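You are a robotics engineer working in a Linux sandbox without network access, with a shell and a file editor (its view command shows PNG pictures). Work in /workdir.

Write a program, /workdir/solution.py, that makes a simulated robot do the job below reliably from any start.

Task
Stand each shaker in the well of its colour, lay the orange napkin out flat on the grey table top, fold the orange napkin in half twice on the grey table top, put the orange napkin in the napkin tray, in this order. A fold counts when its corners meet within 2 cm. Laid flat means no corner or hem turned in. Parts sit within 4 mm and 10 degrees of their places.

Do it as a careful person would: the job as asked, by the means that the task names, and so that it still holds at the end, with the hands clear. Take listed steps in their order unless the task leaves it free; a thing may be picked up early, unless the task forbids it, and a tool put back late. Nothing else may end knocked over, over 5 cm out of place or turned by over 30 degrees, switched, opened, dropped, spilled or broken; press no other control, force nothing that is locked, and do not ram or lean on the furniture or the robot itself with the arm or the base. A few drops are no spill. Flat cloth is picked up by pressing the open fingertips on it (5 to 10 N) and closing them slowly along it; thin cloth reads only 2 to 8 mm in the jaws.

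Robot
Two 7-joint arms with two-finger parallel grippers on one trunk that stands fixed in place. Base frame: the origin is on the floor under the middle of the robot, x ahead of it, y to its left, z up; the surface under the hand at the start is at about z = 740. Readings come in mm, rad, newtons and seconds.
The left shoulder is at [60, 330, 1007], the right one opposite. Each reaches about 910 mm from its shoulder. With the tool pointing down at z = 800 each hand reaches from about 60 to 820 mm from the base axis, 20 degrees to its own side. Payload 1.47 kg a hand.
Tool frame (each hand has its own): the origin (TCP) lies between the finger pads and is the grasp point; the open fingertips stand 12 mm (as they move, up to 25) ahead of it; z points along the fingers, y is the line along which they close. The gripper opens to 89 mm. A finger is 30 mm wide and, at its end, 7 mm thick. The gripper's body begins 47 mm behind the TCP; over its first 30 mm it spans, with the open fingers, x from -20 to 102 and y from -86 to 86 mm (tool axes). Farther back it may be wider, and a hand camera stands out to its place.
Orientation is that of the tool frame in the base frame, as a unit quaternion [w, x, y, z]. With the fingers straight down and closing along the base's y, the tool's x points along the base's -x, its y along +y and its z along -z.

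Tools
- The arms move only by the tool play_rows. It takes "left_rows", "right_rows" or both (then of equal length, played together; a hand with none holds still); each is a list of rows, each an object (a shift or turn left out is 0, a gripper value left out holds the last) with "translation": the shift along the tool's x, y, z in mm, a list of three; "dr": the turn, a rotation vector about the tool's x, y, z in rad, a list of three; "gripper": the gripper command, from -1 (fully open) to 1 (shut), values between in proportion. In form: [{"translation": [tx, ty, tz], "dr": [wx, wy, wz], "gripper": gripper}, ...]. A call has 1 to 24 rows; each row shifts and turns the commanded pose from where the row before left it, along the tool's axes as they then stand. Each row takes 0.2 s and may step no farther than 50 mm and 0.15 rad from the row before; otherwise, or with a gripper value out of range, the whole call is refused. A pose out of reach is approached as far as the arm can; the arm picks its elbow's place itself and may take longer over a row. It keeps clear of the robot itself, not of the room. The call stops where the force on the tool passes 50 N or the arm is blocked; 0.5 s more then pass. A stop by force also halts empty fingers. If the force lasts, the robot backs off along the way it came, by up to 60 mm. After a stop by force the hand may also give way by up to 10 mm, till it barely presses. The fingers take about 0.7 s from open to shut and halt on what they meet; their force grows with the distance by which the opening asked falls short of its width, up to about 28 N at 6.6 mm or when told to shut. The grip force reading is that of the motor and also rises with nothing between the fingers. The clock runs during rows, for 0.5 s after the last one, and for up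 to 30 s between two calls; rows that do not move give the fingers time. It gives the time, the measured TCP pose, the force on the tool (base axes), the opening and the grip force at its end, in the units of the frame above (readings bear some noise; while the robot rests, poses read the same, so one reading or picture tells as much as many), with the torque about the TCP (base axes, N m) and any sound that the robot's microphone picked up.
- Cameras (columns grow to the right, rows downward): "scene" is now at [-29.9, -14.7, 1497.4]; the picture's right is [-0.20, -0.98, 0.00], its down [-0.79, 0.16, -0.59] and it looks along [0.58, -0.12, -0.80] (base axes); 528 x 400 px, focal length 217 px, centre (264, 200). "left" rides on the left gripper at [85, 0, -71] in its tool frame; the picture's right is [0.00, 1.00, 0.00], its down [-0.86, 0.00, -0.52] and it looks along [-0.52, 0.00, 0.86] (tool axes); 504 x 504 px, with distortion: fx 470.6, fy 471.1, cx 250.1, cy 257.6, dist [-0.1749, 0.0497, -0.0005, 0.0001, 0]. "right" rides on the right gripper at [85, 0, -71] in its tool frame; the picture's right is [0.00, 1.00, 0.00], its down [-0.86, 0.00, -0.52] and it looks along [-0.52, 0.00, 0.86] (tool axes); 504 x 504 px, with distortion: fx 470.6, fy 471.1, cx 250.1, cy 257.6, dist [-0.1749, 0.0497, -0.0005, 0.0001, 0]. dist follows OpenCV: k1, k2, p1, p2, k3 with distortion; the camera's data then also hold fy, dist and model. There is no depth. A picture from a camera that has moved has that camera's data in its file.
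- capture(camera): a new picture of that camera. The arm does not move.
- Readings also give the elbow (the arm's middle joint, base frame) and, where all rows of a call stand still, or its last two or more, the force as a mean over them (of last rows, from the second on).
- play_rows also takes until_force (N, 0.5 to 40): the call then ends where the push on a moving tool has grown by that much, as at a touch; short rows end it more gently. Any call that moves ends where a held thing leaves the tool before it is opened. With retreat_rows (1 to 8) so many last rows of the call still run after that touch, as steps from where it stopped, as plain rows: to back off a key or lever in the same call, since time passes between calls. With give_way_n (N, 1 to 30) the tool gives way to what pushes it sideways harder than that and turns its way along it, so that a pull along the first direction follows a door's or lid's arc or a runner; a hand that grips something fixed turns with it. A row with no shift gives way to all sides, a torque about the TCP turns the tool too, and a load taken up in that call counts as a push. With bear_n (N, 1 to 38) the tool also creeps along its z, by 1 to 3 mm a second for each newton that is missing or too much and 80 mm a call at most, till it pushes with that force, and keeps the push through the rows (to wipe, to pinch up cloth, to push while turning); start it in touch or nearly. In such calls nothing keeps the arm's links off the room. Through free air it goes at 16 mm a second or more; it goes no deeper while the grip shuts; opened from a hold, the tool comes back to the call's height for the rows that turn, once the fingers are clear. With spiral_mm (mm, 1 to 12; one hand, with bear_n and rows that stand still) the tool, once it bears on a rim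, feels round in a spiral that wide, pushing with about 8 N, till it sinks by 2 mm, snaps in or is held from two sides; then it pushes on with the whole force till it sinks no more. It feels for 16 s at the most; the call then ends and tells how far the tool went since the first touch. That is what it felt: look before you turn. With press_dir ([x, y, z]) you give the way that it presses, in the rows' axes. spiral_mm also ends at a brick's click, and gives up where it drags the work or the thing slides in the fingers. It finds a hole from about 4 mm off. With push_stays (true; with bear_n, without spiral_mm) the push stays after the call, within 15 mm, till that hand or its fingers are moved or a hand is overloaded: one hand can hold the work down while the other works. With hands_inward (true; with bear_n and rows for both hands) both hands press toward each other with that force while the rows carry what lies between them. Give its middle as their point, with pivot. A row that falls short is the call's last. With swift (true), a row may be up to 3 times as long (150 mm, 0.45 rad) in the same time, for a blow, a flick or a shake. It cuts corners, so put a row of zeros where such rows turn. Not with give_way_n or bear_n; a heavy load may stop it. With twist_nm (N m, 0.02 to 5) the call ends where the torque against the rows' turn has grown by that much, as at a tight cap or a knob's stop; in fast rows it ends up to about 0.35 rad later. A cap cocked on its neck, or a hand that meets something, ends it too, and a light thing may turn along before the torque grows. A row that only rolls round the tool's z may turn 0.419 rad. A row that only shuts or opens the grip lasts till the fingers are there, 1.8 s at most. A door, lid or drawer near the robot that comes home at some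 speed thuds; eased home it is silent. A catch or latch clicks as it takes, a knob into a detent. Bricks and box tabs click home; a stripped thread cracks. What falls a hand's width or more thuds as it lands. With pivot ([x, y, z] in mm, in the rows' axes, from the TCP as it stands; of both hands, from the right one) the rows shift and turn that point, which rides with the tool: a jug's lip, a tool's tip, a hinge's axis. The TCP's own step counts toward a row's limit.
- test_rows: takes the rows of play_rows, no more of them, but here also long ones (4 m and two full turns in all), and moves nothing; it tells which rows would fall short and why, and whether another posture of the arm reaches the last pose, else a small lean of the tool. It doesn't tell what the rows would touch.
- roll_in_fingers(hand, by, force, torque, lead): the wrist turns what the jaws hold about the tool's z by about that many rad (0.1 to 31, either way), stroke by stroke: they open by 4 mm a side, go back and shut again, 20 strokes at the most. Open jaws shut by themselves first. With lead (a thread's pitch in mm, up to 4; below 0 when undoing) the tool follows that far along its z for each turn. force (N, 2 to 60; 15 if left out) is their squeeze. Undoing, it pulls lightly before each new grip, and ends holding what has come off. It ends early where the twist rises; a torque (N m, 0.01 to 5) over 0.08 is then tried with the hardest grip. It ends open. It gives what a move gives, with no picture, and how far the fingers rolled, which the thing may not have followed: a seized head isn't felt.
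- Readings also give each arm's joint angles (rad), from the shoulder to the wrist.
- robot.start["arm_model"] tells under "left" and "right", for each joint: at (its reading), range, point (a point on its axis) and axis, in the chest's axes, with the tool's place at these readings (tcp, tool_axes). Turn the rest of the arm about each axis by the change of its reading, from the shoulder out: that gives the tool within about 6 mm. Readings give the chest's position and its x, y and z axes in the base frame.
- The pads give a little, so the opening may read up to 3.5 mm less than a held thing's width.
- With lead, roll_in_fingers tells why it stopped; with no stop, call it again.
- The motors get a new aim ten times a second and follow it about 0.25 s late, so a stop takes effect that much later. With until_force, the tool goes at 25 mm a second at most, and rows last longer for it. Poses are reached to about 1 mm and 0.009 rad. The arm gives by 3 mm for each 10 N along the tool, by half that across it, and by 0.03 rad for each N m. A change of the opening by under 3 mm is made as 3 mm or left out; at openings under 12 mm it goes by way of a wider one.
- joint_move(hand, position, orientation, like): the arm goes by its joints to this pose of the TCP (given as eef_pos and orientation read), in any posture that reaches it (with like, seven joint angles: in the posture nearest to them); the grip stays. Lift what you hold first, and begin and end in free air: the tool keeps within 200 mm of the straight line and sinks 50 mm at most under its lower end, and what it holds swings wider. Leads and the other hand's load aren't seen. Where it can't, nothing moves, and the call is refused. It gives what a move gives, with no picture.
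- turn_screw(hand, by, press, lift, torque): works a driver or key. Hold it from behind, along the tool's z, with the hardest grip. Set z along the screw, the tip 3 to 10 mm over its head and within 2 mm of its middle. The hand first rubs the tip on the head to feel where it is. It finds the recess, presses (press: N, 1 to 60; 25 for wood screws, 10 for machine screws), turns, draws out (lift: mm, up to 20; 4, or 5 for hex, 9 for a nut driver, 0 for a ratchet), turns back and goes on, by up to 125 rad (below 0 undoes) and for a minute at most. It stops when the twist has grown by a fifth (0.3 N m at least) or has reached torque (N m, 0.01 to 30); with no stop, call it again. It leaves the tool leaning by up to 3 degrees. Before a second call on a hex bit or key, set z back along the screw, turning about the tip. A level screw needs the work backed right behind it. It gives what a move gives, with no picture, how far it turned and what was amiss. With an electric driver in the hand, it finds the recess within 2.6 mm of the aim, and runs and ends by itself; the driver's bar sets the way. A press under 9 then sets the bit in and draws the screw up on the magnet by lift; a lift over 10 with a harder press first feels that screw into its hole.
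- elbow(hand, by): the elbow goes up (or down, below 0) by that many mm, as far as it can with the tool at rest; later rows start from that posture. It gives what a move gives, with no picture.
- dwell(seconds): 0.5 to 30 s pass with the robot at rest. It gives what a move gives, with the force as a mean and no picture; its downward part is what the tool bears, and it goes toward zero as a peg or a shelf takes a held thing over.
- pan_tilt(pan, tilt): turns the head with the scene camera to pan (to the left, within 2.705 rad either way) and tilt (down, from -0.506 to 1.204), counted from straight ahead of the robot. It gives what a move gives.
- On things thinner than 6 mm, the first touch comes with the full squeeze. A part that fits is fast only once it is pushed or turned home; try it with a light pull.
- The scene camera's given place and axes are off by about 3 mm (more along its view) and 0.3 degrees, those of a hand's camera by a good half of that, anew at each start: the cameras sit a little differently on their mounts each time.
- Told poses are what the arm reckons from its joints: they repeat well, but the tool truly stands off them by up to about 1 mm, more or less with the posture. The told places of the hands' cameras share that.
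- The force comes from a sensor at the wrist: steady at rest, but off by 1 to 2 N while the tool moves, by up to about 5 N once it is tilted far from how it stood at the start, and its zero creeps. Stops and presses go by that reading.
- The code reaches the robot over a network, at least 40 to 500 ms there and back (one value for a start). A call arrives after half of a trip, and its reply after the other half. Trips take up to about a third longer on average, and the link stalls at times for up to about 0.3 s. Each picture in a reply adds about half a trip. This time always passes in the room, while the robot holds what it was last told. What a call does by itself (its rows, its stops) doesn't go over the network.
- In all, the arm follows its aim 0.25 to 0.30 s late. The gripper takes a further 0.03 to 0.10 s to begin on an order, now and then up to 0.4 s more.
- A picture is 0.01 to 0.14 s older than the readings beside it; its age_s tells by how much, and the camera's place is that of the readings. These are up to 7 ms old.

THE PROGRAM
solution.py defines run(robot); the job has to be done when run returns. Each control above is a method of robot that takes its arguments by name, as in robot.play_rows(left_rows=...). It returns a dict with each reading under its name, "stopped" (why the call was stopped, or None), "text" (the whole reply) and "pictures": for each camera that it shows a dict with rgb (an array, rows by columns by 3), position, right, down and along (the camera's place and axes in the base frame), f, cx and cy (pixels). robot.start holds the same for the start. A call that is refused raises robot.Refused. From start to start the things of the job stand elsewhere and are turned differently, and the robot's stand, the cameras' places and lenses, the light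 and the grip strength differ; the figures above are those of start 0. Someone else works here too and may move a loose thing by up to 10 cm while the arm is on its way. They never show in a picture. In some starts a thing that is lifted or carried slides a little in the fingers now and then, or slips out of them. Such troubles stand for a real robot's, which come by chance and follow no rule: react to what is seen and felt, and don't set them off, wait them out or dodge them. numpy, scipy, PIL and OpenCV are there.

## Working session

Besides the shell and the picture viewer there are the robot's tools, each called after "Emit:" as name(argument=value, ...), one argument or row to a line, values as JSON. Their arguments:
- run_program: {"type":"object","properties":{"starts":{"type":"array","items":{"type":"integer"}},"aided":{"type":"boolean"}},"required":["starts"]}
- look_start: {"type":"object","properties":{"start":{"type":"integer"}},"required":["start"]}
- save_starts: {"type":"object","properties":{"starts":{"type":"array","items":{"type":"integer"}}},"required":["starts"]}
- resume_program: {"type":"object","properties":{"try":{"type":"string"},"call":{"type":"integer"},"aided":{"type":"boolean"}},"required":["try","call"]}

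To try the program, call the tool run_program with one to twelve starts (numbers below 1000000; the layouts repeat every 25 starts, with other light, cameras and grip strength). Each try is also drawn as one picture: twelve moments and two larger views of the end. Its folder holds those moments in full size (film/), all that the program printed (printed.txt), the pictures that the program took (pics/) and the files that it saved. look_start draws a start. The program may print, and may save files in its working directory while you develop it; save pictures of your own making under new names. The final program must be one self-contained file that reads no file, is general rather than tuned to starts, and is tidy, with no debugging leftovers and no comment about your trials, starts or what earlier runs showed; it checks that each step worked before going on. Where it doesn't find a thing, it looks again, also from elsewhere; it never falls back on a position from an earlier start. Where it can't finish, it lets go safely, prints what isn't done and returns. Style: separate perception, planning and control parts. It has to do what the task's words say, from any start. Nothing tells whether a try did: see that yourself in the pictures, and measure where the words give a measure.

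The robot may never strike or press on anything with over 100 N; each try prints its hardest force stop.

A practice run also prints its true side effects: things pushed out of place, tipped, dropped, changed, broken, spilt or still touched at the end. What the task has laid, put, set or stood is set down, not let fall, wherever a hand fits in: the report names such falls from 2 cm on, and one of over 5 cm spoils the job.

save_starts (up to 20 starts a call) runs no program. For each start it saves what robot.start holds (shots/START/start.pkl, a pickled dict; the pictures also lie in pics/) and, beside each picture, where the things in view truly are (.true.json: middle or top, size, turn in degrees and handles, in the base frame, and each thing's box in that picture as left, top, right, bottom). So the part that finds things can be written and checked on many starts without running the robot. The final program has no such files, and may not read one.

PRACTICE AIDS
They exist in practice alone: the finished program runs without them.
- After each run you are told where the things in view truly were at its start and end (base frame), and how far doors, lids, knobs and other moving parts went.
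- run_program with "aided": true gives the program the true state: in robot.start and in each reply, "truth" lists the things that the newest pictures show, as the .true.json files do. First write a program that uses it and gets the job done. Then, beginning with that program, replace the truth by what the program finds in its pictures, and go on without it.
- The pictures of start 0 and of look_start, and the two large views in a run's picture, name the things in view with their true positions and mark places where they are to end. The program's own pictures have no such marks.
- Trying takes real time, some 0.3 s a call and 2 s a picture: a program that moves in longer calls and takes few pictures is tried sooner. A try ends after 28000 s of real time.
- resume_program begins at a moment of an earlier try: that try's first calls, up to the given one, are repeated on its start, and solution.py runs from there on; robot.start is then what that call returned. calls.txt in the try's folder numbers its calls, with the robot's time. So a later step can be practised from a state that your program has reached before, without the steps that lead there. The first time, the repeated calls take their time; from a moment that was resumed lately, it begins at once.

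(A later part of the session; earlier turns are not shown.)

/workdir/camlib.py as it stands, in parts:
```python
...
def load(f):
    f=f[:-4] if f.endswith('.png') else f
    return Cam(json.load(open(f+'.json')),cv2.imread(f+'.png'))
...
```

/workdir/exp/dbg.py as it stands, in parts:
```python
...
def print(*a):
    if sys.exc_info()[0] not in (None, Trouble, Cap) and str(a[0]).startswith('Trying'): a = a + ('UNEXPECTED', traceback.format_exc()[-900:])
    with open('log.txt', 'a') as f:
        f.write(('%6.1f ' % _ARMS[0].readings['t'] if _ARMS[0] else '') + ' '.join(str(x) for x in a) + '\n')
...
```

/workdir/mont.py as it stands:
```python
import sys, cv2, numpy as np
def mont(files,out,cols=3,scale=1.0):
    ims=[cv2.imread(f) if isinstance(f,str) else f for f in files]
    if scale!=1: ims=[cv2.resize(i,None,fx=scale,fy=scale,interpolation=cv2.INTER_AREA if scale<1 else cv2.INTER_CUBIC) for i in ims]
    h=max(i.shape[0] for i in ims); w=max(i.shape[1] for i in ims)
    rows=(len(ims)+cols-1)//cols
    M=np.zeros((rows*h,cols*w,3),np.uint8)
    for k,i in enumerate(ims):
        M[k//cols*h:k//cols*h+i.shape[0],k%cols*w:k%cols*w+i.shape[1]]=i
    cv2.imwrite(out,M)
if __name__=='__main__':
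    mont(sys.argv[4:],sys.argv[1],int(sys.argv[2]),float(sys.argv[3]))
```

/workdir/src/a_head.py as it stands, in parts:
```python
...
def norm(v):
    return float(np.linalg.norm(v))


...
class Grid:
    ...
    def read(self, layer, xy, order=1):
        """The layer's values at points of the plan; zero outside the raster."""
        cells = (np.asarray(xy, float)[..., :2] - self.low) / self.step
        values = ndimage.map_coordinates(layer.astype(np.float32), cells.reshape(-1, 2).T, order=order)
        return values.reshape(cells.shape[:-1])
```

View /workdir/runs/081_start86/film.png

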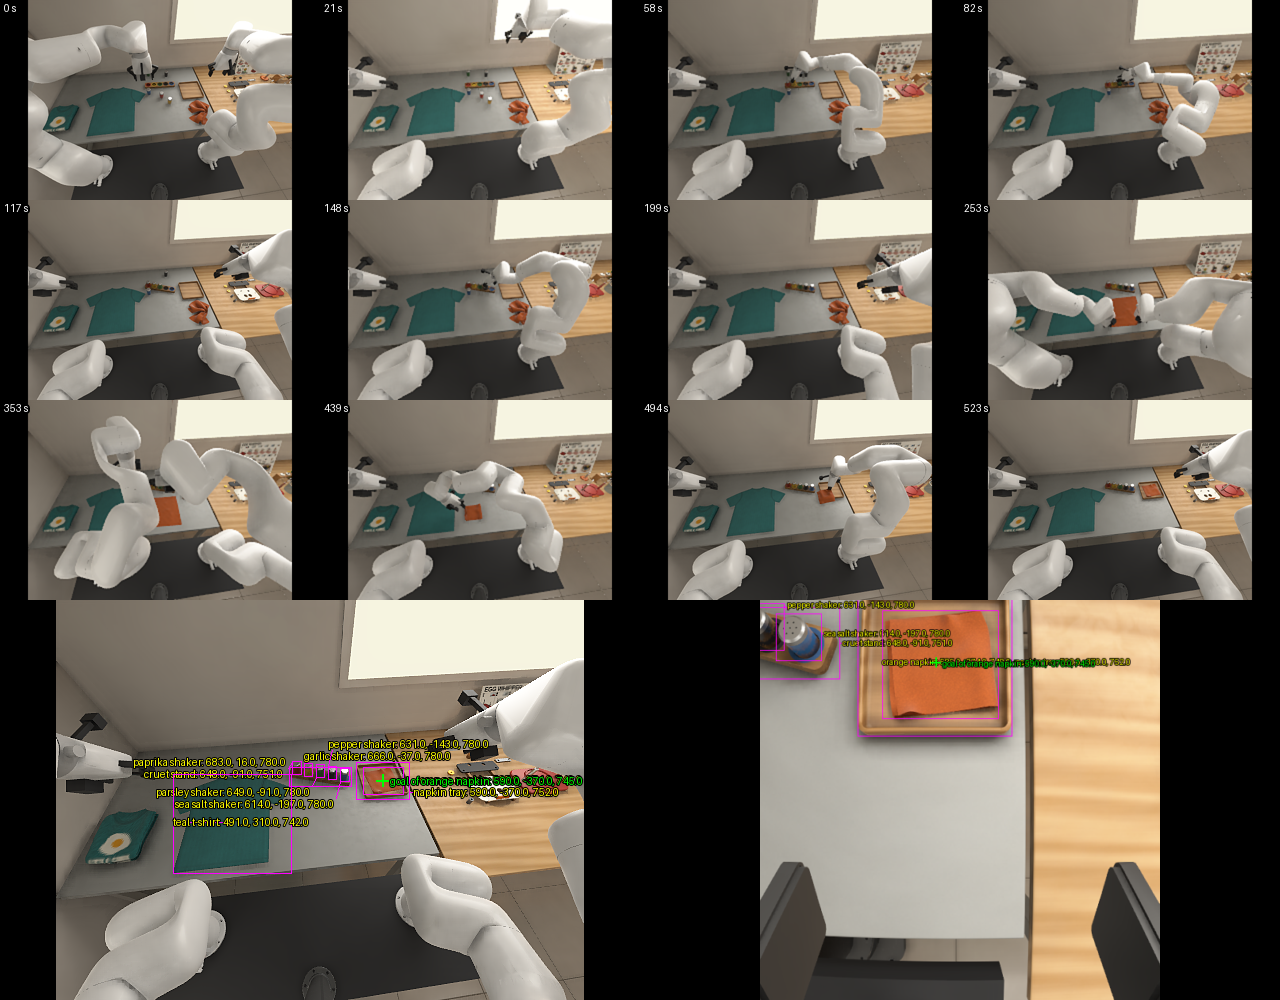

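```bash
cd /workdir/runs/081_start86/pics; python3 ../../../mont.py ../../../m0.png 4 0.9 065_right.png 077_right.png 082_right.png 084_right.png; cd /workdir; cat src/g_shakers.py
```

```text
# ======================================================================================================
# The job's steps
# ======================================================================================================

SURVEYS = (     # places of the hands' cameras; each further set is used only while something is missing
    ({"left": (410, 110, 1270), "right": (410, -310, 1270)}, {"left": (720, 110, 1270), "right": (700, -320, 1270)}),
    ({"left": (540, 320, 1290), "right": (540, -60, 1290)}, {"left": (700, 380, 1270), "right": (690, -90, 1270)}),
)


def other_hand(hand):
    return HANDS[1 - HANDS.index(hand)]


def look_down(arms, xy, height=500.0, yaw=0.0):
    """A picture from above this place, by the hand on its side."""
    hand = "left" if xy[1] > 0 else "right"
    place = at_height(xy - 0.1 * height * heading(yaw), TABLE_Z + height)
    arms.travel({hand: camera_pose(place, yaw), other_hand(hand): REST[other_hand(hand)]}, FULL_GAP)
    return arms.look(hand)


def interpret(world, above, slanted):
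    """Renew what is known from pictures of the whole table. Returns the names of what they do not show."""
    world.table = world.table or find_table(above)
    if world.table is None:
        return ["table's edge"]
    found = {"stand": find_stand(above), "tray": find_tray(above, world.table), "napkin": find_napkin(above)}
    missing = [name for name, thing in found.items() if thing is None]
    for name in found.keys() - missing:
        setattr(world, name, found[name])
    if world.stand is None:
        return missing
    world.standing = name_shakers(above + [slanted], standing_caps(above, world.table, world.stand), world.standing, world.stand)
    lying = {colour: find_lying(above, colour, world.table, world.stand) for colour in COLOURS if colour not in world.standing}
    world.lying = {colour: shaker for colour, shaker in lying.items() if shaker}
    world.bare = bare_table(above + [slanted], world.table, [slab for slab in (world.stand, world.tray) if slab], world.bare)
    return missing + [f"{colour} shaker" for colour, shaker in lying.items() if not shaker]


def survey(arms, world):
    """Look over the whole table, from more places if anything is not seen. Returns the names of what is missing."""
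    arms.rest()
    slanted, above = arms.look("scene"), []
    for stations in SURVEYS:
        for station in stations:
            arms.travel({hand: camera_pose(place) for hand, place in station.items()}, FULL_GAP)
            above += [arms.look(hand) for hand in station]
        missing = interpret(world, above, slanted)
        if not missing and not world.lying:
            break
    return missing


# ---- shakers -----------------------------------------------------------------------------------------

def grip_rigid(arms, hand, position, frame, width, name):
    """From above this pose, lower the open fingers round a thing and shut them on it."""
    arms.move({hand: [Step(position + 42 * UP, frame)]})
    if arms.feel_down(hand, position[2], 4.0):
        raise Trouble(f"the fingers met something on their way round the {name}")
    arms.move({hand: [Step(gap=width + 4), Step(gap=0.0), Step()]})
    if not arms.holds(hand, width):
        raise Trouble(f"the {name} is not in the fingers")


def set_down(arms, hand, z):
    """Lower the held shaker till it rests, at about this height of the TCP, and leave it."""
    arms.move({hand: [Step(at_height(arms.position(hand), min(arms.position(hand)[2], z + 22.0)))]}, pace=25.0)
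    arms.feel_down(hand, z - 12.0, 4.0)
    arms.set_gap(arms.gap(hand) + 12.0, hand)
    arms.lift(50.0, hand)


def grasp_shaker(arms, world, colour, plan):
    """Take a standing shaker after a close look at it."""
    hand, cap, frame = plan.hand, world.standing.pop(colour), tool_frame(plan.pick_yaw, plan.tilt)
    arms.rest(other_hand(hand))
    arms.travel({hand: (cap + (LOOK_RISE - GRASP_DEPTH) * UP, frame)}, PICK_GAP)
    caps = find_caps(arms.look(hand), Grid.around(cap, 24, 0.5), cap[2])
    if not caps:
        raise Trouble(f"the {colour} shaker is not where it stood")
    grip_rigid(arms, hand, at_height(caps[0][1], cap[2] - GRASP_DEPTH), frame, 2 * SHAKER_RADIUS, f"{colour} shaker")


def held_cap(arms, hand, picture, colour):
    cap = measure_cap(picture, arms.position(hand) + GRASP_DEPTH * UP, 12)
    if cap is None or not arms.holds(hand, 2 * SHAKER_RADIUS):
        raise Trouble(f"the {colour} shaker has left the fingers")
    return cap


def seat_shaker(arms, world, colour, hand, height_error):
    """From the place before its well, look at the well and at the held shaker and put the one in the other."""
    picture = arms.look(hand)
    picture.place[2] -= height_error
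    position, frame = arms.pose(hand)
    foot_to_tcp = position - held_cap(arms, hand, picture, colour) + SHAKER_HEIGHT * UP
    well = measure_ring(picture, well_of(world.stand, colour), colour)
    if well is None:
        raise Trouble(f"the {colour} well is not where it was")
    arms.move({hand: [Step(at_height(well + foot_to_tcp[:2], position[2]))]}, pace=25.0)
    arms.settle(hand, at_height(well, STAND_TOP + 5) + foot_to_tcp, frame)
    floor = WELL_FLOOR + foot_to_tcp[2]
    arms.feel_down(hand, floor - 6, 4.0)
    for search in ({}, {"spiral_mm": 4.0}):
        if arms.position(hand)[2] > floor + 8:
            arms.move({hand: [Step(rows=8)]}, bear_n=8.0, press_dir=arms.down_in_tool(hand), **search)
    if arms.position(hand)[2] > floor + 8:
        raise Trouble(f"the {colour} shaker does not enter its well")
    arms.set_gap(RELEASE_GAP, hand)
    arms.lift(40.0, hand)
    world.standing[colour] = at_height(well, WELL_FLOOR + SHAKER_HEIGHT)


def bring_home(arms, world, colour, plan):
    """Carry a standing shaker to its well; if it cannot be seated, it is put back."""
    hand, cap = plan.hand, world.standing[colour]
    grasp_shaker(arms, world, colour, plan)
    start = arms.position(hand)
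    way = [Step(*pose) for pose in plan_carry(world, colour, start, plan)[:-1]]
    height_error = held_cap(arms, hand, arms.look(hand), colour)[2] - cap[2]
    try:
        arms.move({hand: way + [Step()]}, pace=30.0)
        seat_shaker(arms, world, colour, hand, height_error)
    except Trouble:
        if arms.holds(hand, 2 * SHAKER_RADIUS):
            arms.move({hand: [Step(at_height(arms.position(hand), way[-1].position[2]))] + way[::-1]}, pace=30.0)
            set_down(arms, hand, start[2])
        raise


def put_aside(arms, world, colour, plan):
    """Stand a shaker on a free spot of the table."""
    grasp_shaker(arms, world, colour, plan)
    way = plan_carry(world, colour, arms.position(plan.hand), plan)
    if arms.move({plan.hand: [Step(*pose) for pose in way]}, pace=30.0):
        raise Trouble(f"the {colour} shaker has not got to the free spot")
    set_down(arms, plan.hand, plan.target[2] - GRASP_DEPTH)


def carry_lying(arms, colour, carry):
    grip_rigid(arms, carry.hand, *carry.poses[0], carry.width, f"{colour} shaker")
    if arms.move({carry.hand: [Step(*pose) for pose in carry.poses[1:-1]]}, pace=30.0):
        raise Trouble(f"the {colour} shaker has not got to the free spot")
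    set_down(arms, carry.hand, carry.poses[-1][0][2])


def hover_over(arms, carry):
    position, frame = carry.poses[0]
    arms.rest(other_hand(carry.hand))
    arms.travel({carry.hand: (position + LOOK_RISE * UP, frame)}, min(carry.width + 24.0, WIDE_GAP))


def stand_up(arms, world, colour):
    """Turn a lying shaker upright once its cap has been seen; one that lies badly is first laid down in the open."""
    shaker = find_lying([look_down(arms, world.lying[colour].centre, 300.0)], colour, world.table, world.stand)
    if shaker is None:
        raise Trouble(f"the {colour} shaker is not where it lay")
    world.lying[colour] = shaker
    for end in (shaker, shaker.moved(-2 * FILLING_OFFSET * heading(shaker.yaw), math.pi)):
        carry = plan_stand_up(world, colour, end)
        if carry is None:
            break
        hover_over(arms, carry)
        face = lying_cap(arms.look(carry.hand), end)
        if face is not None:
            shift = at_height(face - end.point(SHAKER_HEIGHT / 2), 0.0)
            carry.poses[:2] = [(position + shift, frame) for position, frame in carry.poses[:2]]
            return carry_lying(arms, colour, carry)
    carry = plan_relay(world, colour)
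    if carry is None:
        raise Trouble(f"the {colour} shaker lies where no hand can take it")
    hover_over(arms, carry)
    return carry_lying(arms, colour, carry)


def slide_stand(arms, world, shift, turn):
    """Take the stand by its near end and slide it over the table."""
    grip = plan_stand_grip(world, shift, turn)
    if grip is None:
        raise Trouble("the stand cannot be slid")
    hand, start, end = grip
    arms.rest(other_hand(hand))
    arms.travel({hand: (start[0] + LOOK_RISE * UP, start[1])}, WIDE_GAP)
    grip_rigid(arms, hand, *start, STAND_SIZE[1], "stand")
    stopped = arms.move({hand: [Step(*end, rows=16)]}, pace=6.0, until_force=20.0)
    share = norm(arms.position(hand) - start[0]) / norm(end[0] - start[0]) if stopped else 1.0
    world.stand_shift, world.stand_turn = world.stand_shift + share * shift, world.stand_turn + share * turn
    arms.set_gap(WIDE_GAP, hand)
    arms.lift(70.0, hand)
    if stopped:
        raise Trouble("the stand has met something")


def seat_standing_shakers(arms, world):
    """Seat the shakers, those of the far wells first; one that cannot go straight to its well is set aside."""
    while todo := [colour for colour in world.standing if not world.is_home(colour)]:
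        todo.sort(key=lambda c: -min(norm(well_of(world.stand, c) - shoulder[:2]) for shoulder in SHOULDERS.values()))
        astray = [colour for colour in todo if world.stand.distance(world.standing[colour]) < 0]
        plans = ((c, plan_transfer(world, c, seated_cap(world.stand, c))) for c in ([] if astray else todo))
        if chosen := next(((colour, plan) for colour, plan in plans if plan), None):
            bring_home(arms, world, *chosen)
            continue
        plans = ((colour, plan_aside(world, colour)) for colour in astray or todo)
        if chosen := next(((colour, plan) for colour, plan in plans if plan), None):
            return put_aside(arms, world, *chosen)
        raise Trouble("no hand can take the shakers that are left")
    return None


def shaker_round(arms, world):
    """Look, and do what is due next for the shakers. Returns whether they are all home."""
    if missing := survey(arms, world):
        raise Trouble("not in view: " + ", ".join(missing))
    todo = [colour for colour in COLOURS if not world.is_home(colour)]
    if fallen := next((colour for colour, shaker in world.lying.items()
                       if plan_stand_up(world, colour, shaker) or plan_relay(world, colour)), None):
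        stand_up(arms, world, fallen)
    elif not all(well_in_reach(world.stand, colour) for colour in todo):
        shift = plan_stand_shift(world)
        if shift is None:
            raise Trouble("the far wells cannot be brought within reach")
        slide_stand(arms, world, *shift)
    elif todo:
        seat_standing_shakers(arms, world)
    elif norm(world.stand_shift) > 8.0 or abs(world.stand_turn) > 0.05:
        slide_stand(arms, world, -world.stand_shift, -world.stand_turn)
    else:
        return True
    return False


def free_hands(arms, world):
    """Set down whatever rigid thing a hand still holds, and draw the hands up."""
    for hand in HANDS:
        if arms.position(hand)[2] < TRAVEL_Z + 30.0:
            if arms.is_gripping(hand):
                arms.feel_down(hand, TABLE_Z + 24.0, 4.0)
            arms.set_gap(max(arms.gap(hand) + 12.0, RELEASE_GAP), hand)
            arms.lift(50.0, hand)
```

View /workdir/m0.png

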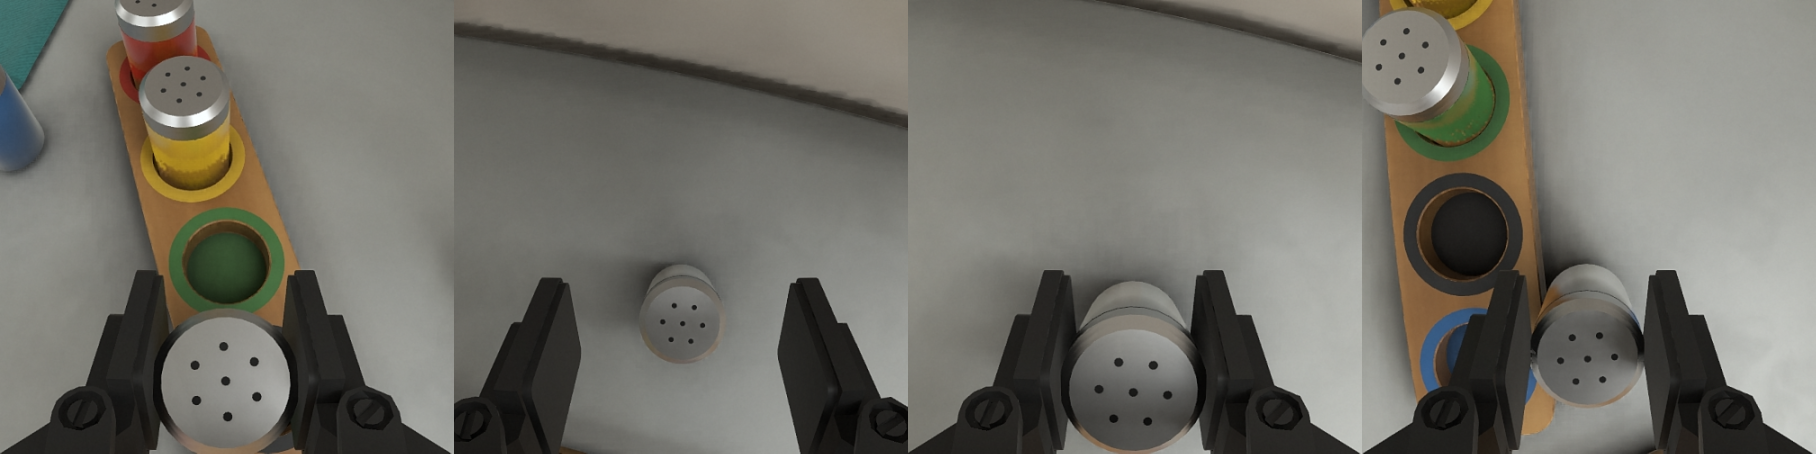

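```bash
cd /workdir; grep -n -B6 -A6 "was blocked" runs/081_start87/log.txt | sed 's/array//g; s/, */,/g; s/  */ /g' | cut -c1-200; awk '$1>285 && $1<312' runs/081_start87/joints.txt; echo; grep -n -B5 -A4 "was blocked" runs/081_start95/log.txt | sed 's/array//g; s/, */,/g; s/  */ /g' | cut -c1-200; awk '$1>362 && $1<385' runs/081_start95/joints.txt
```

```text
31- 257.2 n0257c.png area 0.105 cut len [ 84.6 93.2 114.3 68.5] gaps [3.8 7.7 1. 4.2] dents [2.6 1. 0.4 1.9] rum 37 mid [ 289.5 -389.3] [([237,-417],0.54)]
32- 271.0 rub ('r',(46.0,0.0),([ 256.4,-413.1,765.8]),6.0,([ 1.3,-0.2,4. ]))
33- 277.4 carry ('l',([-0.1,0.5,-0. ]),1.6) ('r',([-0.5,0.3,0.1]),2.1)
34- 285.5 = pull_taut 215.525
35- 288.3 carry ('l',([-0.3,0.6,-1. ]),1.6) ('r',([-0.4,0.7,-1.3]),2.1)
36- 295.2 carry ('l',([ 1.8,-0.9,-0.8]),1.6) ('r',([ 1.1,-1.5,0.6]),2.1)
37: 300.8 STOPPED stopped in row 11 (left hand): the arm was blocked (forearm on the robot's body); the commanded pose is now the measured one
38- 300.8 rub ('l',(0.0,48.0),([291.8,-65.2,765.6]),41.6,([ 0. ,-0.4,0.1])) ('r',(0.0,48.0),([ 283.4,-308.6,765. ]),42.3,([ 0.2,-0.1,-0.5]))
39: 301.9 STOPPED stopped in row 2 (left hand): the arm was blocked (arm near the robot's body); the commanded pose is now the measured one
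40- 312.2 n0312.png area 0.963 len [276.2 266.9 270.8 259.8] gaps [ 3. 20.4 2.6 2.5] dents [ 2.3 13.1 1.2 2.2] rum 102 mid [ 397.2 -203.9] [([266,-315],0.7),([521,-348],0.04),([534,-81],0.04),([278,-5
41- 312.2 TRUTH [[278,-55,741],[269,-311,762],[521,-349,741],[535,-80,741]] 0.96 762.0 sides [257,256,269,258] diag 381 353
42- 319.2 n0319c.png area 0.970 len [277.3 267. 270.4 261.1] gaps [ 2.4 10.2 1.8 2.5] dents [ 1.1 13.5 0.9 1.9] rum 26 mid [ 395.3 -201.1] [([260,-324],0.07),([520,-346],0.04),([534,-77],0.04),([275,-
43- 319.2 n0319c.png area 0.965 len [276.3 267.3 272. 259.6] gaps [ 4.2 25.9 3.1 2.6] dents [ 6.8 15.1 1.4 4.5] rum 18 mid [ 397.1 -202.2] [([521,-347],0.04),([534,-80],0.06),([279,-55],0.3)]
44- 319.2 = corner_flaws (([ 3.1,25.4,3. ,2.5]),([ 0. ,17.2,1.5,0. ]))
45- 319.2 = plan_touch_ups [TouchUp(kind='stroke',corner=0,gap=30.0),TouchUp(kind='stroke',corner=1,gap=25.405758678528002),TouchUp(kind='stroke',corner=3,gap=30.0)]
 285.5 move<tension<pull_taut                    -1.48 -1.01  1.30  1.23  1.09  1.97  1.05  434  -78 1095 | -0.58 -0.41  0.53  2.01  0.20  1.49  0.68  434 -298 1096
 288.3 move<carry_cloth<hang_and_lay             -2.04 -1.15  1.60  0.81  1.28  1.73  1.05  616  -78 1002 | -0.52  0.36  0.71  1.57 -0.24  1.30  1.00  619 -295 1002
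 294.2 move<carry_cloth<hang_and_lay             -0.85 -1.23  1.68  2.11  1.32  1.30  1.03  300  -82  782 | -0.37 -0.45  0.68  3.02  0.54  0.54  0.57  299 -297  783
 295.2 move<carry_cloth<hang_and_lay             -0.85 -1.19  1.74  2.12  1.31  1.23  1.04  295  -81  768 | -0.37 -0.38  0.69  3.04  0.55  0.46  0.57  294 -297  770
 296.6 move<feel_down<hang_and_lay               -0.85 -1.19  1.74  2.12  1.31  1.23  1.04  296  -81  767 | -0.37 -0.38  0.69  3.04  0.55  0.46  0.57  294 -297  770
 298.0 move<feel_down<hang_and_lay               -0.85 -1.19  1.74  2.12  1.31  1.23  1.04  295  -82  767 | -0.38 -0.36  0.70  3.04  0.55  0.44  0.57  295 -297  767
 300.8 move<rub<hang_and_lay                     -0.81 -1.18  1.74  2.19  1.33  1.20  1.03  292  -65  766 | -0.34 -0.40  0.65  3.09  0.59  0.44  0.51  283 -309  765
 301.9 move<lift<hang_and_lay                    -0.81 -1.17  1.74  2.19  1.32  1.20  1.03  292  -65  767 | -0.34 -0.41  0.65  3.09  0.59  0.45  0.51  284 -308  767
 303.5 move<swing<_sw                            -0.70 -0.98  1.38  2.08  0.96  1.41  1.16  292  -66  930 | -0.34 -0.41  0.65  3.09  0.59  0.45  0.51  284 -308  767
 306.2 swing<_sw<travel                          -0.33 -0.99 -0.01  2.53  0.19  1.09 -0.38  364  400 1125 | -0.34 -0.41  0.65  3.09  0.59  0.45  0.51  284 -308  767
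 307.9 move<swing<_sw                            -0.33 -0.99 -0.01  2.53  0.19  1.09 -0.38  364  400 1125 | -0.36 -0.99  0.40  2.85  0.35  1.26  0.55  283 -308  930
 310.2 swing<_sw<travel                          -0.33 -0.99 -0.01  2.53  0.19  1.09 -0.38  364  400 1125 |  0.82 -1.00  0.00  2.47 -0.40  1.30  0.85  308 -188 1136

47- 350.6 rub ('r',(46.0,0.0),([ 322.8,-203.2,765.7]),2.3,([-2.5,2. ,13.5]))
48- 355.1 carry ('l',([0.5,0. ,0.6]),1.5) ('r',([0.6,0.2,0.5]),2.3)
49- 358.2 = pull_taut 203.8
50- 360.7 carry ('l',([0.7,1. ,0.5]),1.5) ('r',([ 1.2,-0.8,0.6]),2.3)
51- 367.2 carry ('l',([1. ,1.4,0.3]),1.5) ('r',([ 0.7,-1.9,0.1]),2.3)
52: 375.2 STOPPED stopped in row 18 (right hand): the arm was blocked; the commanded pose is now the measured one
53- 375.2 rub ('l',(0.0,64.0),([276.3,42.5,760.6]),63.5,([-0.1,0.4,1.5])) ('r',(0.0,64.0),([ 294.6,-196.3,761.4]),65.0,([0.3,0.4,2.5]))
54- 384.6 n0384.png area 0.972 len [270.7 267. 270.9 267.7] gaps [ 0.6 10.9 2.4 10.1] dents [1.8 7.1 2.2 1. ] rum 0 mid [398.5 -88.4] [([269,-211],0.23),([527,-230],0.03),([268,56],0.06),([527,36],0.5
55- 384.6 TRUTH [[267,56,741],[267,-216,741],[528,-235,741],[530,32,741]] 0.98 750.0 sides [272,262,267,264] diag 391 361
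56- 391.6 n0391c.png area 0.988 len [273.2 269.2 273.1 269.2] gaps [ 0.6 12.7 2.3 10.4] dents [1.9 2.7 4. 1.1] rum 0 mid [394.7 -92.5] [([524,-235],0.03),([264,54],0.06),([264,-215],0.53),([526,32],0.
 366.2 move<carry_cloth<hang_and_lay             -0.80 -0.78  1.73  2.43  1.07  0.91  0.94  304   20  782 | -0.47 -0.43  1.17  2.87  0.75  0.59  0.79  305 -188  783
 367.2 move<carry_cloth<hang_and_lay             -0.81 -0.79  1.78  2.44  1.11  0.89  0.93  300   19  770 | -0.50 -0.36  1.23  2.88  0.75  0.50  0.80  300 -188  769
 368.5 move<feel_down<hang_and_lay               -0.82 -0.79  1.79  2.44  1.12  0.88  0.93  300   19  766 | -0.50 -0.36  1.23  2.88  0.75  0.51  0.80  300 -188  769
 369.8 move<feel_down<hang_and_lay               -0.82 -0.79  1.79  2.44  1.12  0.88  0.92  300   19  766 | -0.53 -0.34  1.25  2.88  0.74  0.48  0.81  301 -188  766
 375.2 move<rub<hang_and_lay                     -0.70 -0.76  1.75  2.56  1.16  0.82  0.91  276   42  761 | -0.44 -0.32  1.18  2.94  0.84  0.40  0.73  295 -196  761
 376.3 move<lift<hang_and_lay                    -0.60 -0.75  1.60  2.57  1.06  0.88  0.96  276   43  790 | -0.32 -0.52  1.04  2.94  0.85  0.61  0.73  294 -196  791
 377.7 move<swing<_sw                            -0.36 -0.85  1.10  2.44  0.78  1.27  1.08  276   42  931 | -0.32 -0.52  1.04  2.94  0.85  0.62  0.73  294 -196  791
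 380.2 swing<_sw<travel                          -0.33 -0.99 -0.01  2.53  0.19  1.09 -0.38  364  400 1125 | -0.32 -0.52  1.04  2.94  0.85  0.61  0.73  294 -196  791
 381.6 move<swing<_sw                            -0.33 -0.99 -0.01  2.53  0.19  1.09 -0.38  364  400 1125 | -0.25 -0.94  0.67  2.75  0.59  1.23  0.78  294 -197  930
 383.3 swing<_sw<travel                          -0.33 -0.99 -0.01  2.53  0.19  1.09 -0.38  364  400 1125 |  0.41 -0.79  0.42  2.32 -0.08  1.17  0.80  308  -84 1136
 384.6 move<glide<travel                         -0.33 -0.99 -0.01  2.53  0.19  1.09 -0.38  364  400 1125 |  0.41 -0.79  0.42  2.33 -0.08  1.16  0.80  308  -84 1134
```

```bash
cd /workdir; grep -h "was blocked" runs/07[0-9]_start*/log.txt | cut -c1-130; grep -l "was blocked" runs/07[0-9]_start*/log.txt; sed -n 60,135p src/d_plan.py
```

```text
 538.5    STOPPED stopped in row 2 (right hand): the arm was blocked (arm near the robot's body); the commanded pose is now the me
 625.8    STOPPED stopped in row 18 (right hand): the arm was blocked; the commanded pose is now the measured one
runs/078_start56/log.txt
runs/078_start59/log.txt
        return cap is not None and norm(cap[:2] - well_of(self.stand, colour)) < 6.0

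    def floor(self, xy):
        """The height over the table of the surface at this place."""
        return TRAY_FLOOR - TABLE_Z if self.tray.distance(xy) < 0 else 0.0

    def clearance(self, points, skip=()):
        """The least distance from these points to the wall and to anything that stands on the table."""
        xy, z = points[..., :2], points[..., 2]
        columns = [(np.abs(self.tray.distance(xy) + TRAY_WALL / 2) - TRAY_WALL / 2, TRAY_RIM)]
        columns += [(slab.distance(xy), slab.top) for name, slab in {"stand": self.stand, **self.lying}.items()
                    if name not in skip]
        columns += [(np.linalg.norm(xy - cap[:2], axis=-1) - SHAKER_RADIUS, cap[2])
                    for name, cap in self.standing.items() if name not in skip]
        gaps = [np.hypot(np.maximum(side, 0), np.maximum(z - top, 0)) + np.minimum(np.maximum(side, z - top), 0)
                for side, top in columns]
        return float(np.min(gaps + [self.table.to_wall(xy)]))


@lru_cache(maxsize=None)
def gripper_points(gap):
    """Points on the gripper's surface in the tool frame."""
    clouds = []
    for low, high in gripper_boxes(gap):
        step = 6.0 if high[2] > -48 and high[1] - low[1] < 40 else 14.0
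        cloud = np.stack(np.meshgrid(*[np.linspace(a, b, int((b - a) / step) + 2) for a, b in zip(low, high)]), -1)
        cloud = cloud.reshape(-1, 3)
        clouds.append(cloud[(np.isclose(cloud, low) | np.isclose(cloud, high)).any(1) & (cloud[:, 2] > -170)])
    return np.vstack(clouds)


def gripper_clearance(world, position, frame, gap, skip=()):
    return world.clearance(position + gripper_points(gap) @ frame.T, skip)


def reach_margin(hand, position, frame):
    """How much farther the arm could stretch at this pose."""
    to_shoulder = SHOULDERS[hand] - (position - WRIST_TO_TCP * frame[:, 2])
    along = to_shoulder @ frame[:, 2]
    return ARM_LENGTH - math.hypot(along, norm(to_shoulder - along * frame[:, 2]) - WRIST_OFFSET)


def outward_yaw(hand, xy):
    return azimuth(np.asarray(xy)[:2] - SHOULDERS[hand][:2])


def pose_cost(world, hand, position, frame, gap, skip, rise):
    """How awkward a pose is that is approached from above; infinite if it is out of reach or too tight."""
    margin = min(reach_margin(hand, position + lift * UP, frame) for lift in (0.0, rise))
    if margin < 8.0:
        return math.inf
    room = gripper_clearance(world, position, frame, gap, skip)
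    if room < 1.0:
        return math.inf
    swing = wrap(azimuth(frame[:, 0]) - outward_yaw(hand, position))
    return 0.5 * swing ** 2 + 3.0 * max(0.0, 1 - room / 10.0) ** 2 + 3.0 * max(0.0, 1 - margin / 40.0) ** 2


def shaker_points(centre, axis):
    """Points on a shaker's side."""
    across = unit(np.cross(axis, (0.3, 0.5, 0.7)))
    return np.array([centre + share * SHAKER_HEIGHT * axis + SHAKER_RADIUS * turn_matrix(k * math.pi / 6 * axis) @ across
                     for share in np.linspace(-0.5, 0.5, 5) for k in range(12)])


def is_free(world, colour, poses, load, gap, room):
    """Whether the gripper and its load, points in the tool frame, keep this room on a way through these poses."""
    points = np.vstack([gripper_points(gap), load])
    for (start, frame), (end, last) in zip(poses, poses[1:]):
        turn = turn_vector(frame.T @ last)
        for share in np.linspace(0, 1, int(norm(end - start) / 10 + norm(turn) * 8) + 2):
            if world.clearance(start + share * (end - start) + points @ (frame @ turn_matrix(share * turn)).T, (colour,)) < room:
                return False
    return True
```

```bash
cd /workdir; ls shots | head -3; cat > t71.py <<'EOF'
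import pickle,numpy as np,glob,sys,re
from scipy.spatial.transform import Rotation as Ro
S=pickle.load(open('shots/0/start.pkl','rb')); M=S['arm_model']
np.set_printoptions(suppress=True,precision=0,linewidth=200)
def fk(hand,q):
    m=M[hand]; J=m['joints'] if 'joints' in m else m
    R=np.eye(3); t=np.zeros(3); pts=[]
    for j,a in zip(J,q):
        p=np.array(j['point'],float); ax=np.array(j['axis'],float)
        pts.append(R@p+t+[0,0,1007])
        r=Ro.from_rotvec(ax/np.linalg.norm(ax)*(a-j['at'])).as_matrix()
        t=R@(p-r@p)+t; R=R@r
    pts.append(R@np.array(m['tcp'])+t+[0,0,1007])
    return np.array(pts)
if __name__=='__main__':
    print(M['left'])
    for h,q in (('left',[-0.81,-1.18,1.74,2.19,1.33,1.20,1.03]),('left',[-2.04,-1.15,1.60,0.81,1.28,1.73,1.05]),('left',[-1.48,-1.01,1.30,1.23,1.09,1.97,1.05]),('right',[-0.44,-0.32,1.18,2.94,0.84,0.40,0.73]),('right',[-0.34,-0.40,0.65,3.09,0.59,0.44,0.51]),('left',[-0.70,-0.76,1.75,2.56,1.16,0.82,0.91])):
        print(h,q); print(fk(h,q).round().tolist())
EOF
python3 t71.py; grep -h -B3 -A2 "was blocked" runs/078_start5[69]/log.txt | sed 's/array//g; s/, */,/g; s/  */ /g' | cut -c1-170; awk '$1>535 && $1<540' runs/078_start56/joints.txt runs/078_start59/joints.txt;  awk '$1>620 && $1<627' runs/078_start56/joints.txt runs/078_start59/joints.txt
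```

```text
0
1
10
{'at': [0.50807, 0.04084, 0.10071, 1.91899, -0.00489, 1.18246, -2.53177], 'range': [[-3.05433, 3.05433], [-2.02458, 2.05949], [-3.05433, 3.05433], [-0.05236, 3.15905], [-3.05433, 3.05433], [-1.65806, 3.10669], [-3.05433, 3.05433]], 'point': [[60.0, 330.0, 0.0], [60.0, 330.0, 0.0], [70.5, 324.2, 292.8], [113.5, 294.2, 290.6], [397.5, 96.0, 232.5], [397.5, 96.0, 232.5], [459.7, 52.4, 135.4]], 'axis': [[0.0, 0.0, -1.0], [0.4864, 0.8737, 0.0], [-0.0357, 0.0199, -0.9992], [0.5718, 0.8204, -0.0041], [-0.7583, 0.5304, 0.3791], [0.5733, 0.8193, 0.0004], [0.0001, -0.0006, 1.0]], 'slides': [False, False, False, False, False, False, False], 'tcp': [459.7, 52.5, -14.3], 'tool_axes': [[-1.0, 0.0007, 0.0001], [0.0007, 1.0, 0.0006], [-0.0001, 0.0006, -1.0]]}
left [-0.81, -1.18, 1.74, 2.19, 1.33, 1.2, 1.03]
 522.1 carry ('l',([-0.2,1. ,-0.1]),2.0) ('r',([ 0. ,-1.8,-1. ]),1.6)
 529.0 carry ('l',([0.5,0.3,0.9]),2.0) ('r',([-0.1,-0. ,1.5]),1.6)
 536.4 rub ('l',(0.0,64.0),([270.3,46.7,761.9]),64.8,([0.6,0.1,5.3])) ('r',(0.0,64.0),([ 283.4,-204.7,761.7]),64.3,([-0.2,0.1,-0.2]))
 538.5 STOPPED stopped in row 2 (right hand): the arm was blocked (arm near the robot's body); the commanded pose is now the measured one
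 549.3 n0549.png area 0.488 len [264.8 145.6 266.5 130.9] gaps [14.5 6. 11.5 1.6] dents [2.4 3. 3.5 8.4] rum 937 mid [332.1 -76.7] [([277,-214],0.13),([409,-199],0.26),([
 549.3 TRUTH [[269,23,741],[261,41,741],[274,-217,741],[374,-105,741]] 0.49 777.0 sides [20,258,150,166] diag 240 185
--
 608.1 = pull_taut 212.0
 610.8 carry ('l',([ 0.1,1.8,-0.3]),2.4) ('r',([-0.1,-0.3,0.2]),2.0)
 617.7 carry ('l',([ 1.2,1. ,-1. ]),2.4) ('r',([-1.2,-1. ,0.5]),2.0)
 625.8 STOPPED stopped in row 18 (right hand): the arm was blocked; the commanded pose is now the measured one
 625.8 rub ('l',(0.0,64.0),([276. ,48.3,762.3]),63.6,([0.2,0.2,1. ])) ('r',(0.0,64.0),([ 290.9,-194.8,767.9]),63.6,([-0.1,-0.8,0.9]))
 636.4 n0636.png area 0.459 len [249.6 136.4 277.9 129.9] gaps [13.4 6.3 15.1 14.6] dents [4.5 5.1 7.7 9.5] rum 600 mid [322.6 -73.4] [([257,-194],0.22),([370,-215],0.42)
 536.4 move<rub<hang_and_lay                     -0.88 -0.29  1.91  2.64  0.62  0.48  1.26  270   47  762 | -0.27 -0.31  0.98  2.98  0.73  0.40  0.81  283 -205  762
 538.5 move<lift<hang_and_lay                    -0.53 -0.26  1.53  2.64  0.50  0.57  1.35  269   47  791 | -0.17 -0.53  0.90  3.00  0.74  0.62  0.80  271 -213  784
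 539.9 move<swing<_sw                            -0.10 -0.62  0.93  2.48  0.55  1.13  1.26  269   47  930 | -0.17 -0.53  0.90  3.00  0.74  0.62  0.80  271 -214  784
 538.5 move<rub<make_fold                        -1.29 -0.68  2.00  2.27  0.93  0.79  1.64  397   40  767 | -1.20 -1.12  1.64  2.53  1.35  1.16  1.05  396 -198  766
 620.6 swing<_sw<travel                          -0.33 -0.99 -0.01  2.53  0.19  1.09 -0.38  364  400 1125 |  0.41 -0.80  0.43  2.33 -0.08  1.16  0.80  308  -83 1135
 622.0 move<glide<travel                         -0.33 -0.99 -0.01  2.53  0.18  1.09 -0.37  364  401 1125 |  0.41 -0.79  0.42  2.33 -0.08  1.16  0.79  309  -85 1135
 625.8 swing<_sw<travel                          -0.33 -0.99 -0.01  2.53  0.18  1.09 -0.37  364  401 1125 |  0.81 -0.06 -0.21  2.22 -0.02  0.99 -0.96  422  -85  930
 620.7 move<feel_down<hang_and_lay               -0.75 -1.11  1.67  2.43  1.32  1.16  0.83  297   22  767 | -0.47 -0.35  1.19  2.90  0.75  0.49  0.80  295 -191  767
 625.8 move<rub<hang_and_lay                     -0.64 -1.09  1.65  2.56  1.36  1.12  0.81  276   48  762 | -0.35 -0.37  1.10  2.95  0.86  0.45  0.72  291 -195  768Traceback (most recent call last):
  File "/workdir/t71.py", line 18, in <module>
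    print(h,q); print(fk(h,q).round().tolist())
                      ~~^^^^^
  File "/workdir/t71.py", line 9, in fk
    p=np.array(j['point'],float); ax=np.array(j['axis'],float)
               ~^^^^^^^^^
TypeError: string indices must be integers, not 'str'
```

```bash
cd /workdir; python3 - <<'EOF'
import re
s=open('t71.py').read()
s=s.replace("m=M[hand]; J=m['joints'] if 'joints' in m else m","m=M[hand]; J=[dict(point=p,axis=a,at=t) for p,a,t in zip(m['point'],m['axis'],m['at'])]").replace("    print(M['left'])\n","")
open('t71.py','w').write(s)
EOF
python3 t71.py; python3 - <<'EOF'
import sys; sys.path.insert(0,'/workdir')
import os; os.chdir('/workdir')
from t71 import *
# elbow positions over all calls in batch 081: list the most inward
rows=[]
for d in sorted(glob.glob('runs/081_*')):
    for l in open(d+'/joints.txt'):
        v=re.findall(r'-?\d+\.?\d*',l[49:])
        if len(v)!=20: continue
        v=np.array(v,float)
        for h,q,s in (('left',v[:7],1),('right',v[10:17],-1)):
            p=fk(h,q); rows.append((s*p[3][1],d[5:],l[:49],h,p[3].round().tolist(),p[4].round().tolist(),q.tolist()))
rows.sort()
for r in rows[:30]: print(r[1:])
EOF
```

```text
left [-0.81, -1.18, 1.74, 2.19, 1.33, 1.2, 1.03]
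[[60.0, 330.0, 1007.0], [60.0, 330.0, 1007.0], [-127.0, 134.0, 1119.0], [-92.0, 96.0, 1110.0], [212.0, -49.0, 1008.0], [212.0, -49.0, 1008.0], [287.0, -65.0, 912.0], [290.0, -65.0, 763.0]]
left [-2.04, -1.15, 1.6, 0.81, 1.28, 1.73, 1.05]
[[60.0, 330.0, 1007.0], [60.0, 330.0, 1007.0], [181.0, 91.0, 1127.0], [228.0, 115.0, 1125.0], [523.0, -37.0, 1240.0], [523.0, -37.0, 1240.0], [605.0, -63.0, 1151.0], [619.0, -73.0, 1002.0]]
left [-1.48, -1.01, 1.3, 1.23, 1.09, 1.97, 1.05]
[[60.0, 330.0, 1007.0], [60.0, 330.0, 1007.0], [37.0, 83.0, 1163.0], [89.0, 86.0, 1175.0], [363.0, -56.0, 1342.0], [363.0, -56.0, 1342.0], [437.0, -75.0, 1245.0], [437.0, -76.0, 1095.0]]
right [-0.44, -0.32, 1.18, 2.94, 0.84, 0.4, 0.73]
[[60.0, -330.0, 1007.0], [60.0, -330.0, 1007.0], [-23.0, -291.0, 1285.0], [15.0, -255.0, 1291.0], [210.0, -199.0, 1005.0], [210.0, -199.0, 1005.0], [289.0, -201.0, 911.0], [295.0, -196.0, 761.0]]
right [-0.34, -0.4, 0.65, 3.09, 0.59, 0.44, 0.51]
[[60.0, -330.0, 1007.0], [60.0, -330.0, 1007.0], [-48.0, -292.0, 1277.0], [-1.0, -275.0, 1293.0], [208.0, -288.0, 1011.0], [208.0, -288.0, 1011.0], [282.0, -308.0, 914.0], [282.0, -308.0, 765.0]]
left [-0.7, -0.76, 1.75, 2.56, 1.16, 0.82, 0.91]
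[[60.0, 330.0, 1007.0], [60.0, 330.0, 1007.0], [-94.0, 200.0, 1219.0], [-66.0, 156.0, 1213.0], [197.0, 53.0, 1005.0], [197.0, 53.0, 1005.0], [274.0, 44.0, 909.0], [276.0, 43.0, 759.0]]
('081_start93', ' 449.3 move<rub<make_fold                        ', 'right', [68.0, -32.0, 1000.0], [417.0, 1.0, 1011.0], [-1.42, -1.6, 1.54, 1.85, 1.6, 1.61, 1.45])
('081_start93', ' 440.6 move<touch_down<come_down                 ', 'right', [71.0, -33.0, 1002.0], [420.0, 1.0, 1023.0], [-1.43, -1.6, 1.51, 1.84, 1.58, 1.64, 1.45])
('081_start93', ' 442.4 move<feel_down<touch_down                 ', 'right', [71.0, -33.0, 1002.0], [420.0, 1.0, 1023.0], [-1.43, -1.6, 1.51, 1.84, 1.58, 1.64, 1.45])
('081_start93', ' 444.1 move<feel_down<touch_down                 ', 'right', [71.0, -33.0, 998.0], [420.0, 1.0, 1013.0], [-1.43, -1.61, 1.53, 1.84, 1.59, 1.62, 1.45])
('081_start93', ' 438.3 move<glide<travel                         ', 'right', [79.0, -35.0, 1042.0], [421.0, -2.0, 1115.0], [-1.46, -1.49, 1.36, 1.79, 1.44, 1.76, 1.45])
('081_start93', ' 436.7 swing<_sw<travel                          ', 'right', [87.0, -40.0, 1069.0], [419.0, -1.0, 1176.0], [-1.49, -1.41, 1.27, 1.71, 1.36, 1.84, 1.47])
('081_start87', ' 249.6 move<rub<take_corner                      ', 'left', [-9.0, 41.0, 1024.0], [226.0, -220.0, 1012.0], [-1.16, -1.5, 1.64, 1.37, 1.5, 1.5, 1.15])
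('081_start87', ' 250.6 move<lift<take_corner                     ', 'left', [-9.0, 41.0, 1024.0], [223.0, -222.0, 1013.0], [-1.16, -1.5, 1.64, 1.36, 1.49, 1.5, 1.15])
('081_start87', ' 245.6 move<feel_down<touch_down                 ', 'left', [-35.0, 48.0, 1024.0], [210.0, -203.0, 1008.0], [-1.07, -1.5, 1.64, 1.5, 1.51, 1.5, 1.11])
('081_start87', ' 243.7 move<touch_down<take_corner               ', 'left', [-34.0, 49.0, 1028.0], [211.0, -203.0, 1020.0], [-1.07, -1.49, 1.62, 1.5, 1.5, 1.52, 1.11])
('081_start89', ' 392.8 swing<_sw<travel                          ', 'left', [48.0, 49.0, 1105.0], [314.0, 48.0, 1335.0], [-1.39, -1.35, 0.84, 1.78, 1.12, 2.2, 1.39])
('081_start89', ' 396.2 move<glide<travel                         ', 'left', [49.0, 50.0, 1108.0], [314.0, 48.0, 1338.0], [-1.39, -1.34, 0.84, 1.77, 1.11, 2.2, 1.39])
('081_start87', ' 241.4 move<glide<travel                         ', 'left', [-23.0, 52.0, 1071.0], [213.0, -204.0, 1118.0], [-1.1, -1.36, 1.51, 1.42, 1.38, 1.64, 1.15])
('081_start95', ' 464.4 move<feel_down<touch_down                 ', 'right', [18.0, -53.0, 1108.0], [336.0, -167.0, 1014.0], [-1.23, -1.21, 1.62, 2.52, 1.4, 1.25, 1.03])
('081_start87', ' 239.8 swing<_sw<travel                          ', 'left', [-9.0, 54.0, 1095.0], [215.0, -203.0, 1178.0], [-1.14, -1.29, 1.44, 1.33, 1.33, 1.74, 1.17])
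('081_start95', ' 474.2 move<rub<make_fold                        ', 'right', [15.0, -55.0, 1111.0], [334.0, -164.0, 1014.0], [-1.22, -1.2, 1.62, 2.52, 1.4, 1.24, 1.03])
('081_start95', ' 461.0 move<touch_down<come_down                 ', 'right', [12.0, -55.0, 1110.0], [333.0, -169.0, 1025.0], [-1.21, -1.21, 1.58, 2.53, 1.37, 1.27, 1.04])
('081_start95', ' 462.7 move<feel_down<touch_down                 ', 'right', [12.0, -55.0, 1110.0], [333.0, -169.0, 1025.0], [-1.21, -1.21, 1.58, 2.53, 1.37, 1.27, 1.04])
('081_start88', ' 240.0 swing<_sw<travel                          ', 'left', [43.0, 55.0, 1120.0], [321.0, 62.0, 1335.0], [-1.36, -1.29, 0.88, 1.8, 1.06, 2.14, 1.33])
('081_start88', ' 243.5 move<glide<travel                         ', 'left', [43.0, 55.0, 1120.0], [321.0, 62.0, 1335.0], [-1.36, -1.29, 0.88, 1.8, 1.06, 2.13, 1.33])
('081_start92', ' 463.4 move<touch_down<come_down                 ', 'right', [-4.0, -58.0, 1110.0], [325.0, -145.0, 1023.0], [-1.15, -1.21, 1.59, 2.51, 1.36, 1.27, 1.13])
('081_start92', ' 464.9 move<feel_down<touch_down                 ', 'right', [-4.0, -58.0, 1110.0], [325.0, -145.0, 1023.0], [-1.15, -1.21, 1.59, 2.51, 1.36, 1.27, 1.13])
('081_start83', ' 374.0 move<feel_down<touch_down                 ', 'right', [69.0, -58.0, 1128.0], [391.0, -138.0, 1013.0], [-1.41, -1.12, 1.72, 2.29, 1.31, 1.17, 1.04])
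('081_start83', ' 379.2 move<rub<make_fold                        ', 'right', [69.0, -58.0, 1128.0], [391.0, -138.0, 1013.0], [-1.41, -1.12, 1.72, 2.29, 1.31, 1.17, 1.04])
('081_start87', ' 253.0 move<carry_cloth<hang_and_lay             ', 'left', [-50.0, 58.0, 1058.0], [244.0, -120.0, 986.0], [-1.01, -1.36, 1.77, 1.85, 1.98, 1.31, 0.71])
('081_start87', ' 255.4 swing<_sw<travel                          ', 'left', [-50.0, 58.0, 1058.0], [244.0, -120.0, 986.0], [-1.01, -1.36, 1.77, 1.85, 1.98, 1.31, 0.71])
('081_start87', ' 257.2 move<glide<travel                         ', 'left', [-50.0, 58.0, 1058.0], [244.0, -120.0, 986.0], [-1.01, -1.36, 1.77, 1.85, 1.98, 1.31, 0.71])
('081_start87', ' 259.8 move<touch_down<take_corner               ', 'left', [-50.0, 58.0, 1058.0], [244.0, -120.0, 986.0], [-1.01, -1.36, 1.77, 1.85, 1.98, 1.31, 0.71])
('081_start87', ' 261.6 move<feel_down<touch_down                 ', 'left', [-50.0, 58.0, 1058.0], [244.0, -120.0, 986.0], [-1.01, -1.36, 1.77, 1.85, 1.98, 1.31, 0.71])
('081_start87', ' 271.0 move<rub<take_corner                      ', 'left', [-50.0, 58.0, 1058.0], [244.0, -120.0, 986.0], [-1.01, -1.36, 1.77, 1.85, 1.98, 1.31, 0.71])
```

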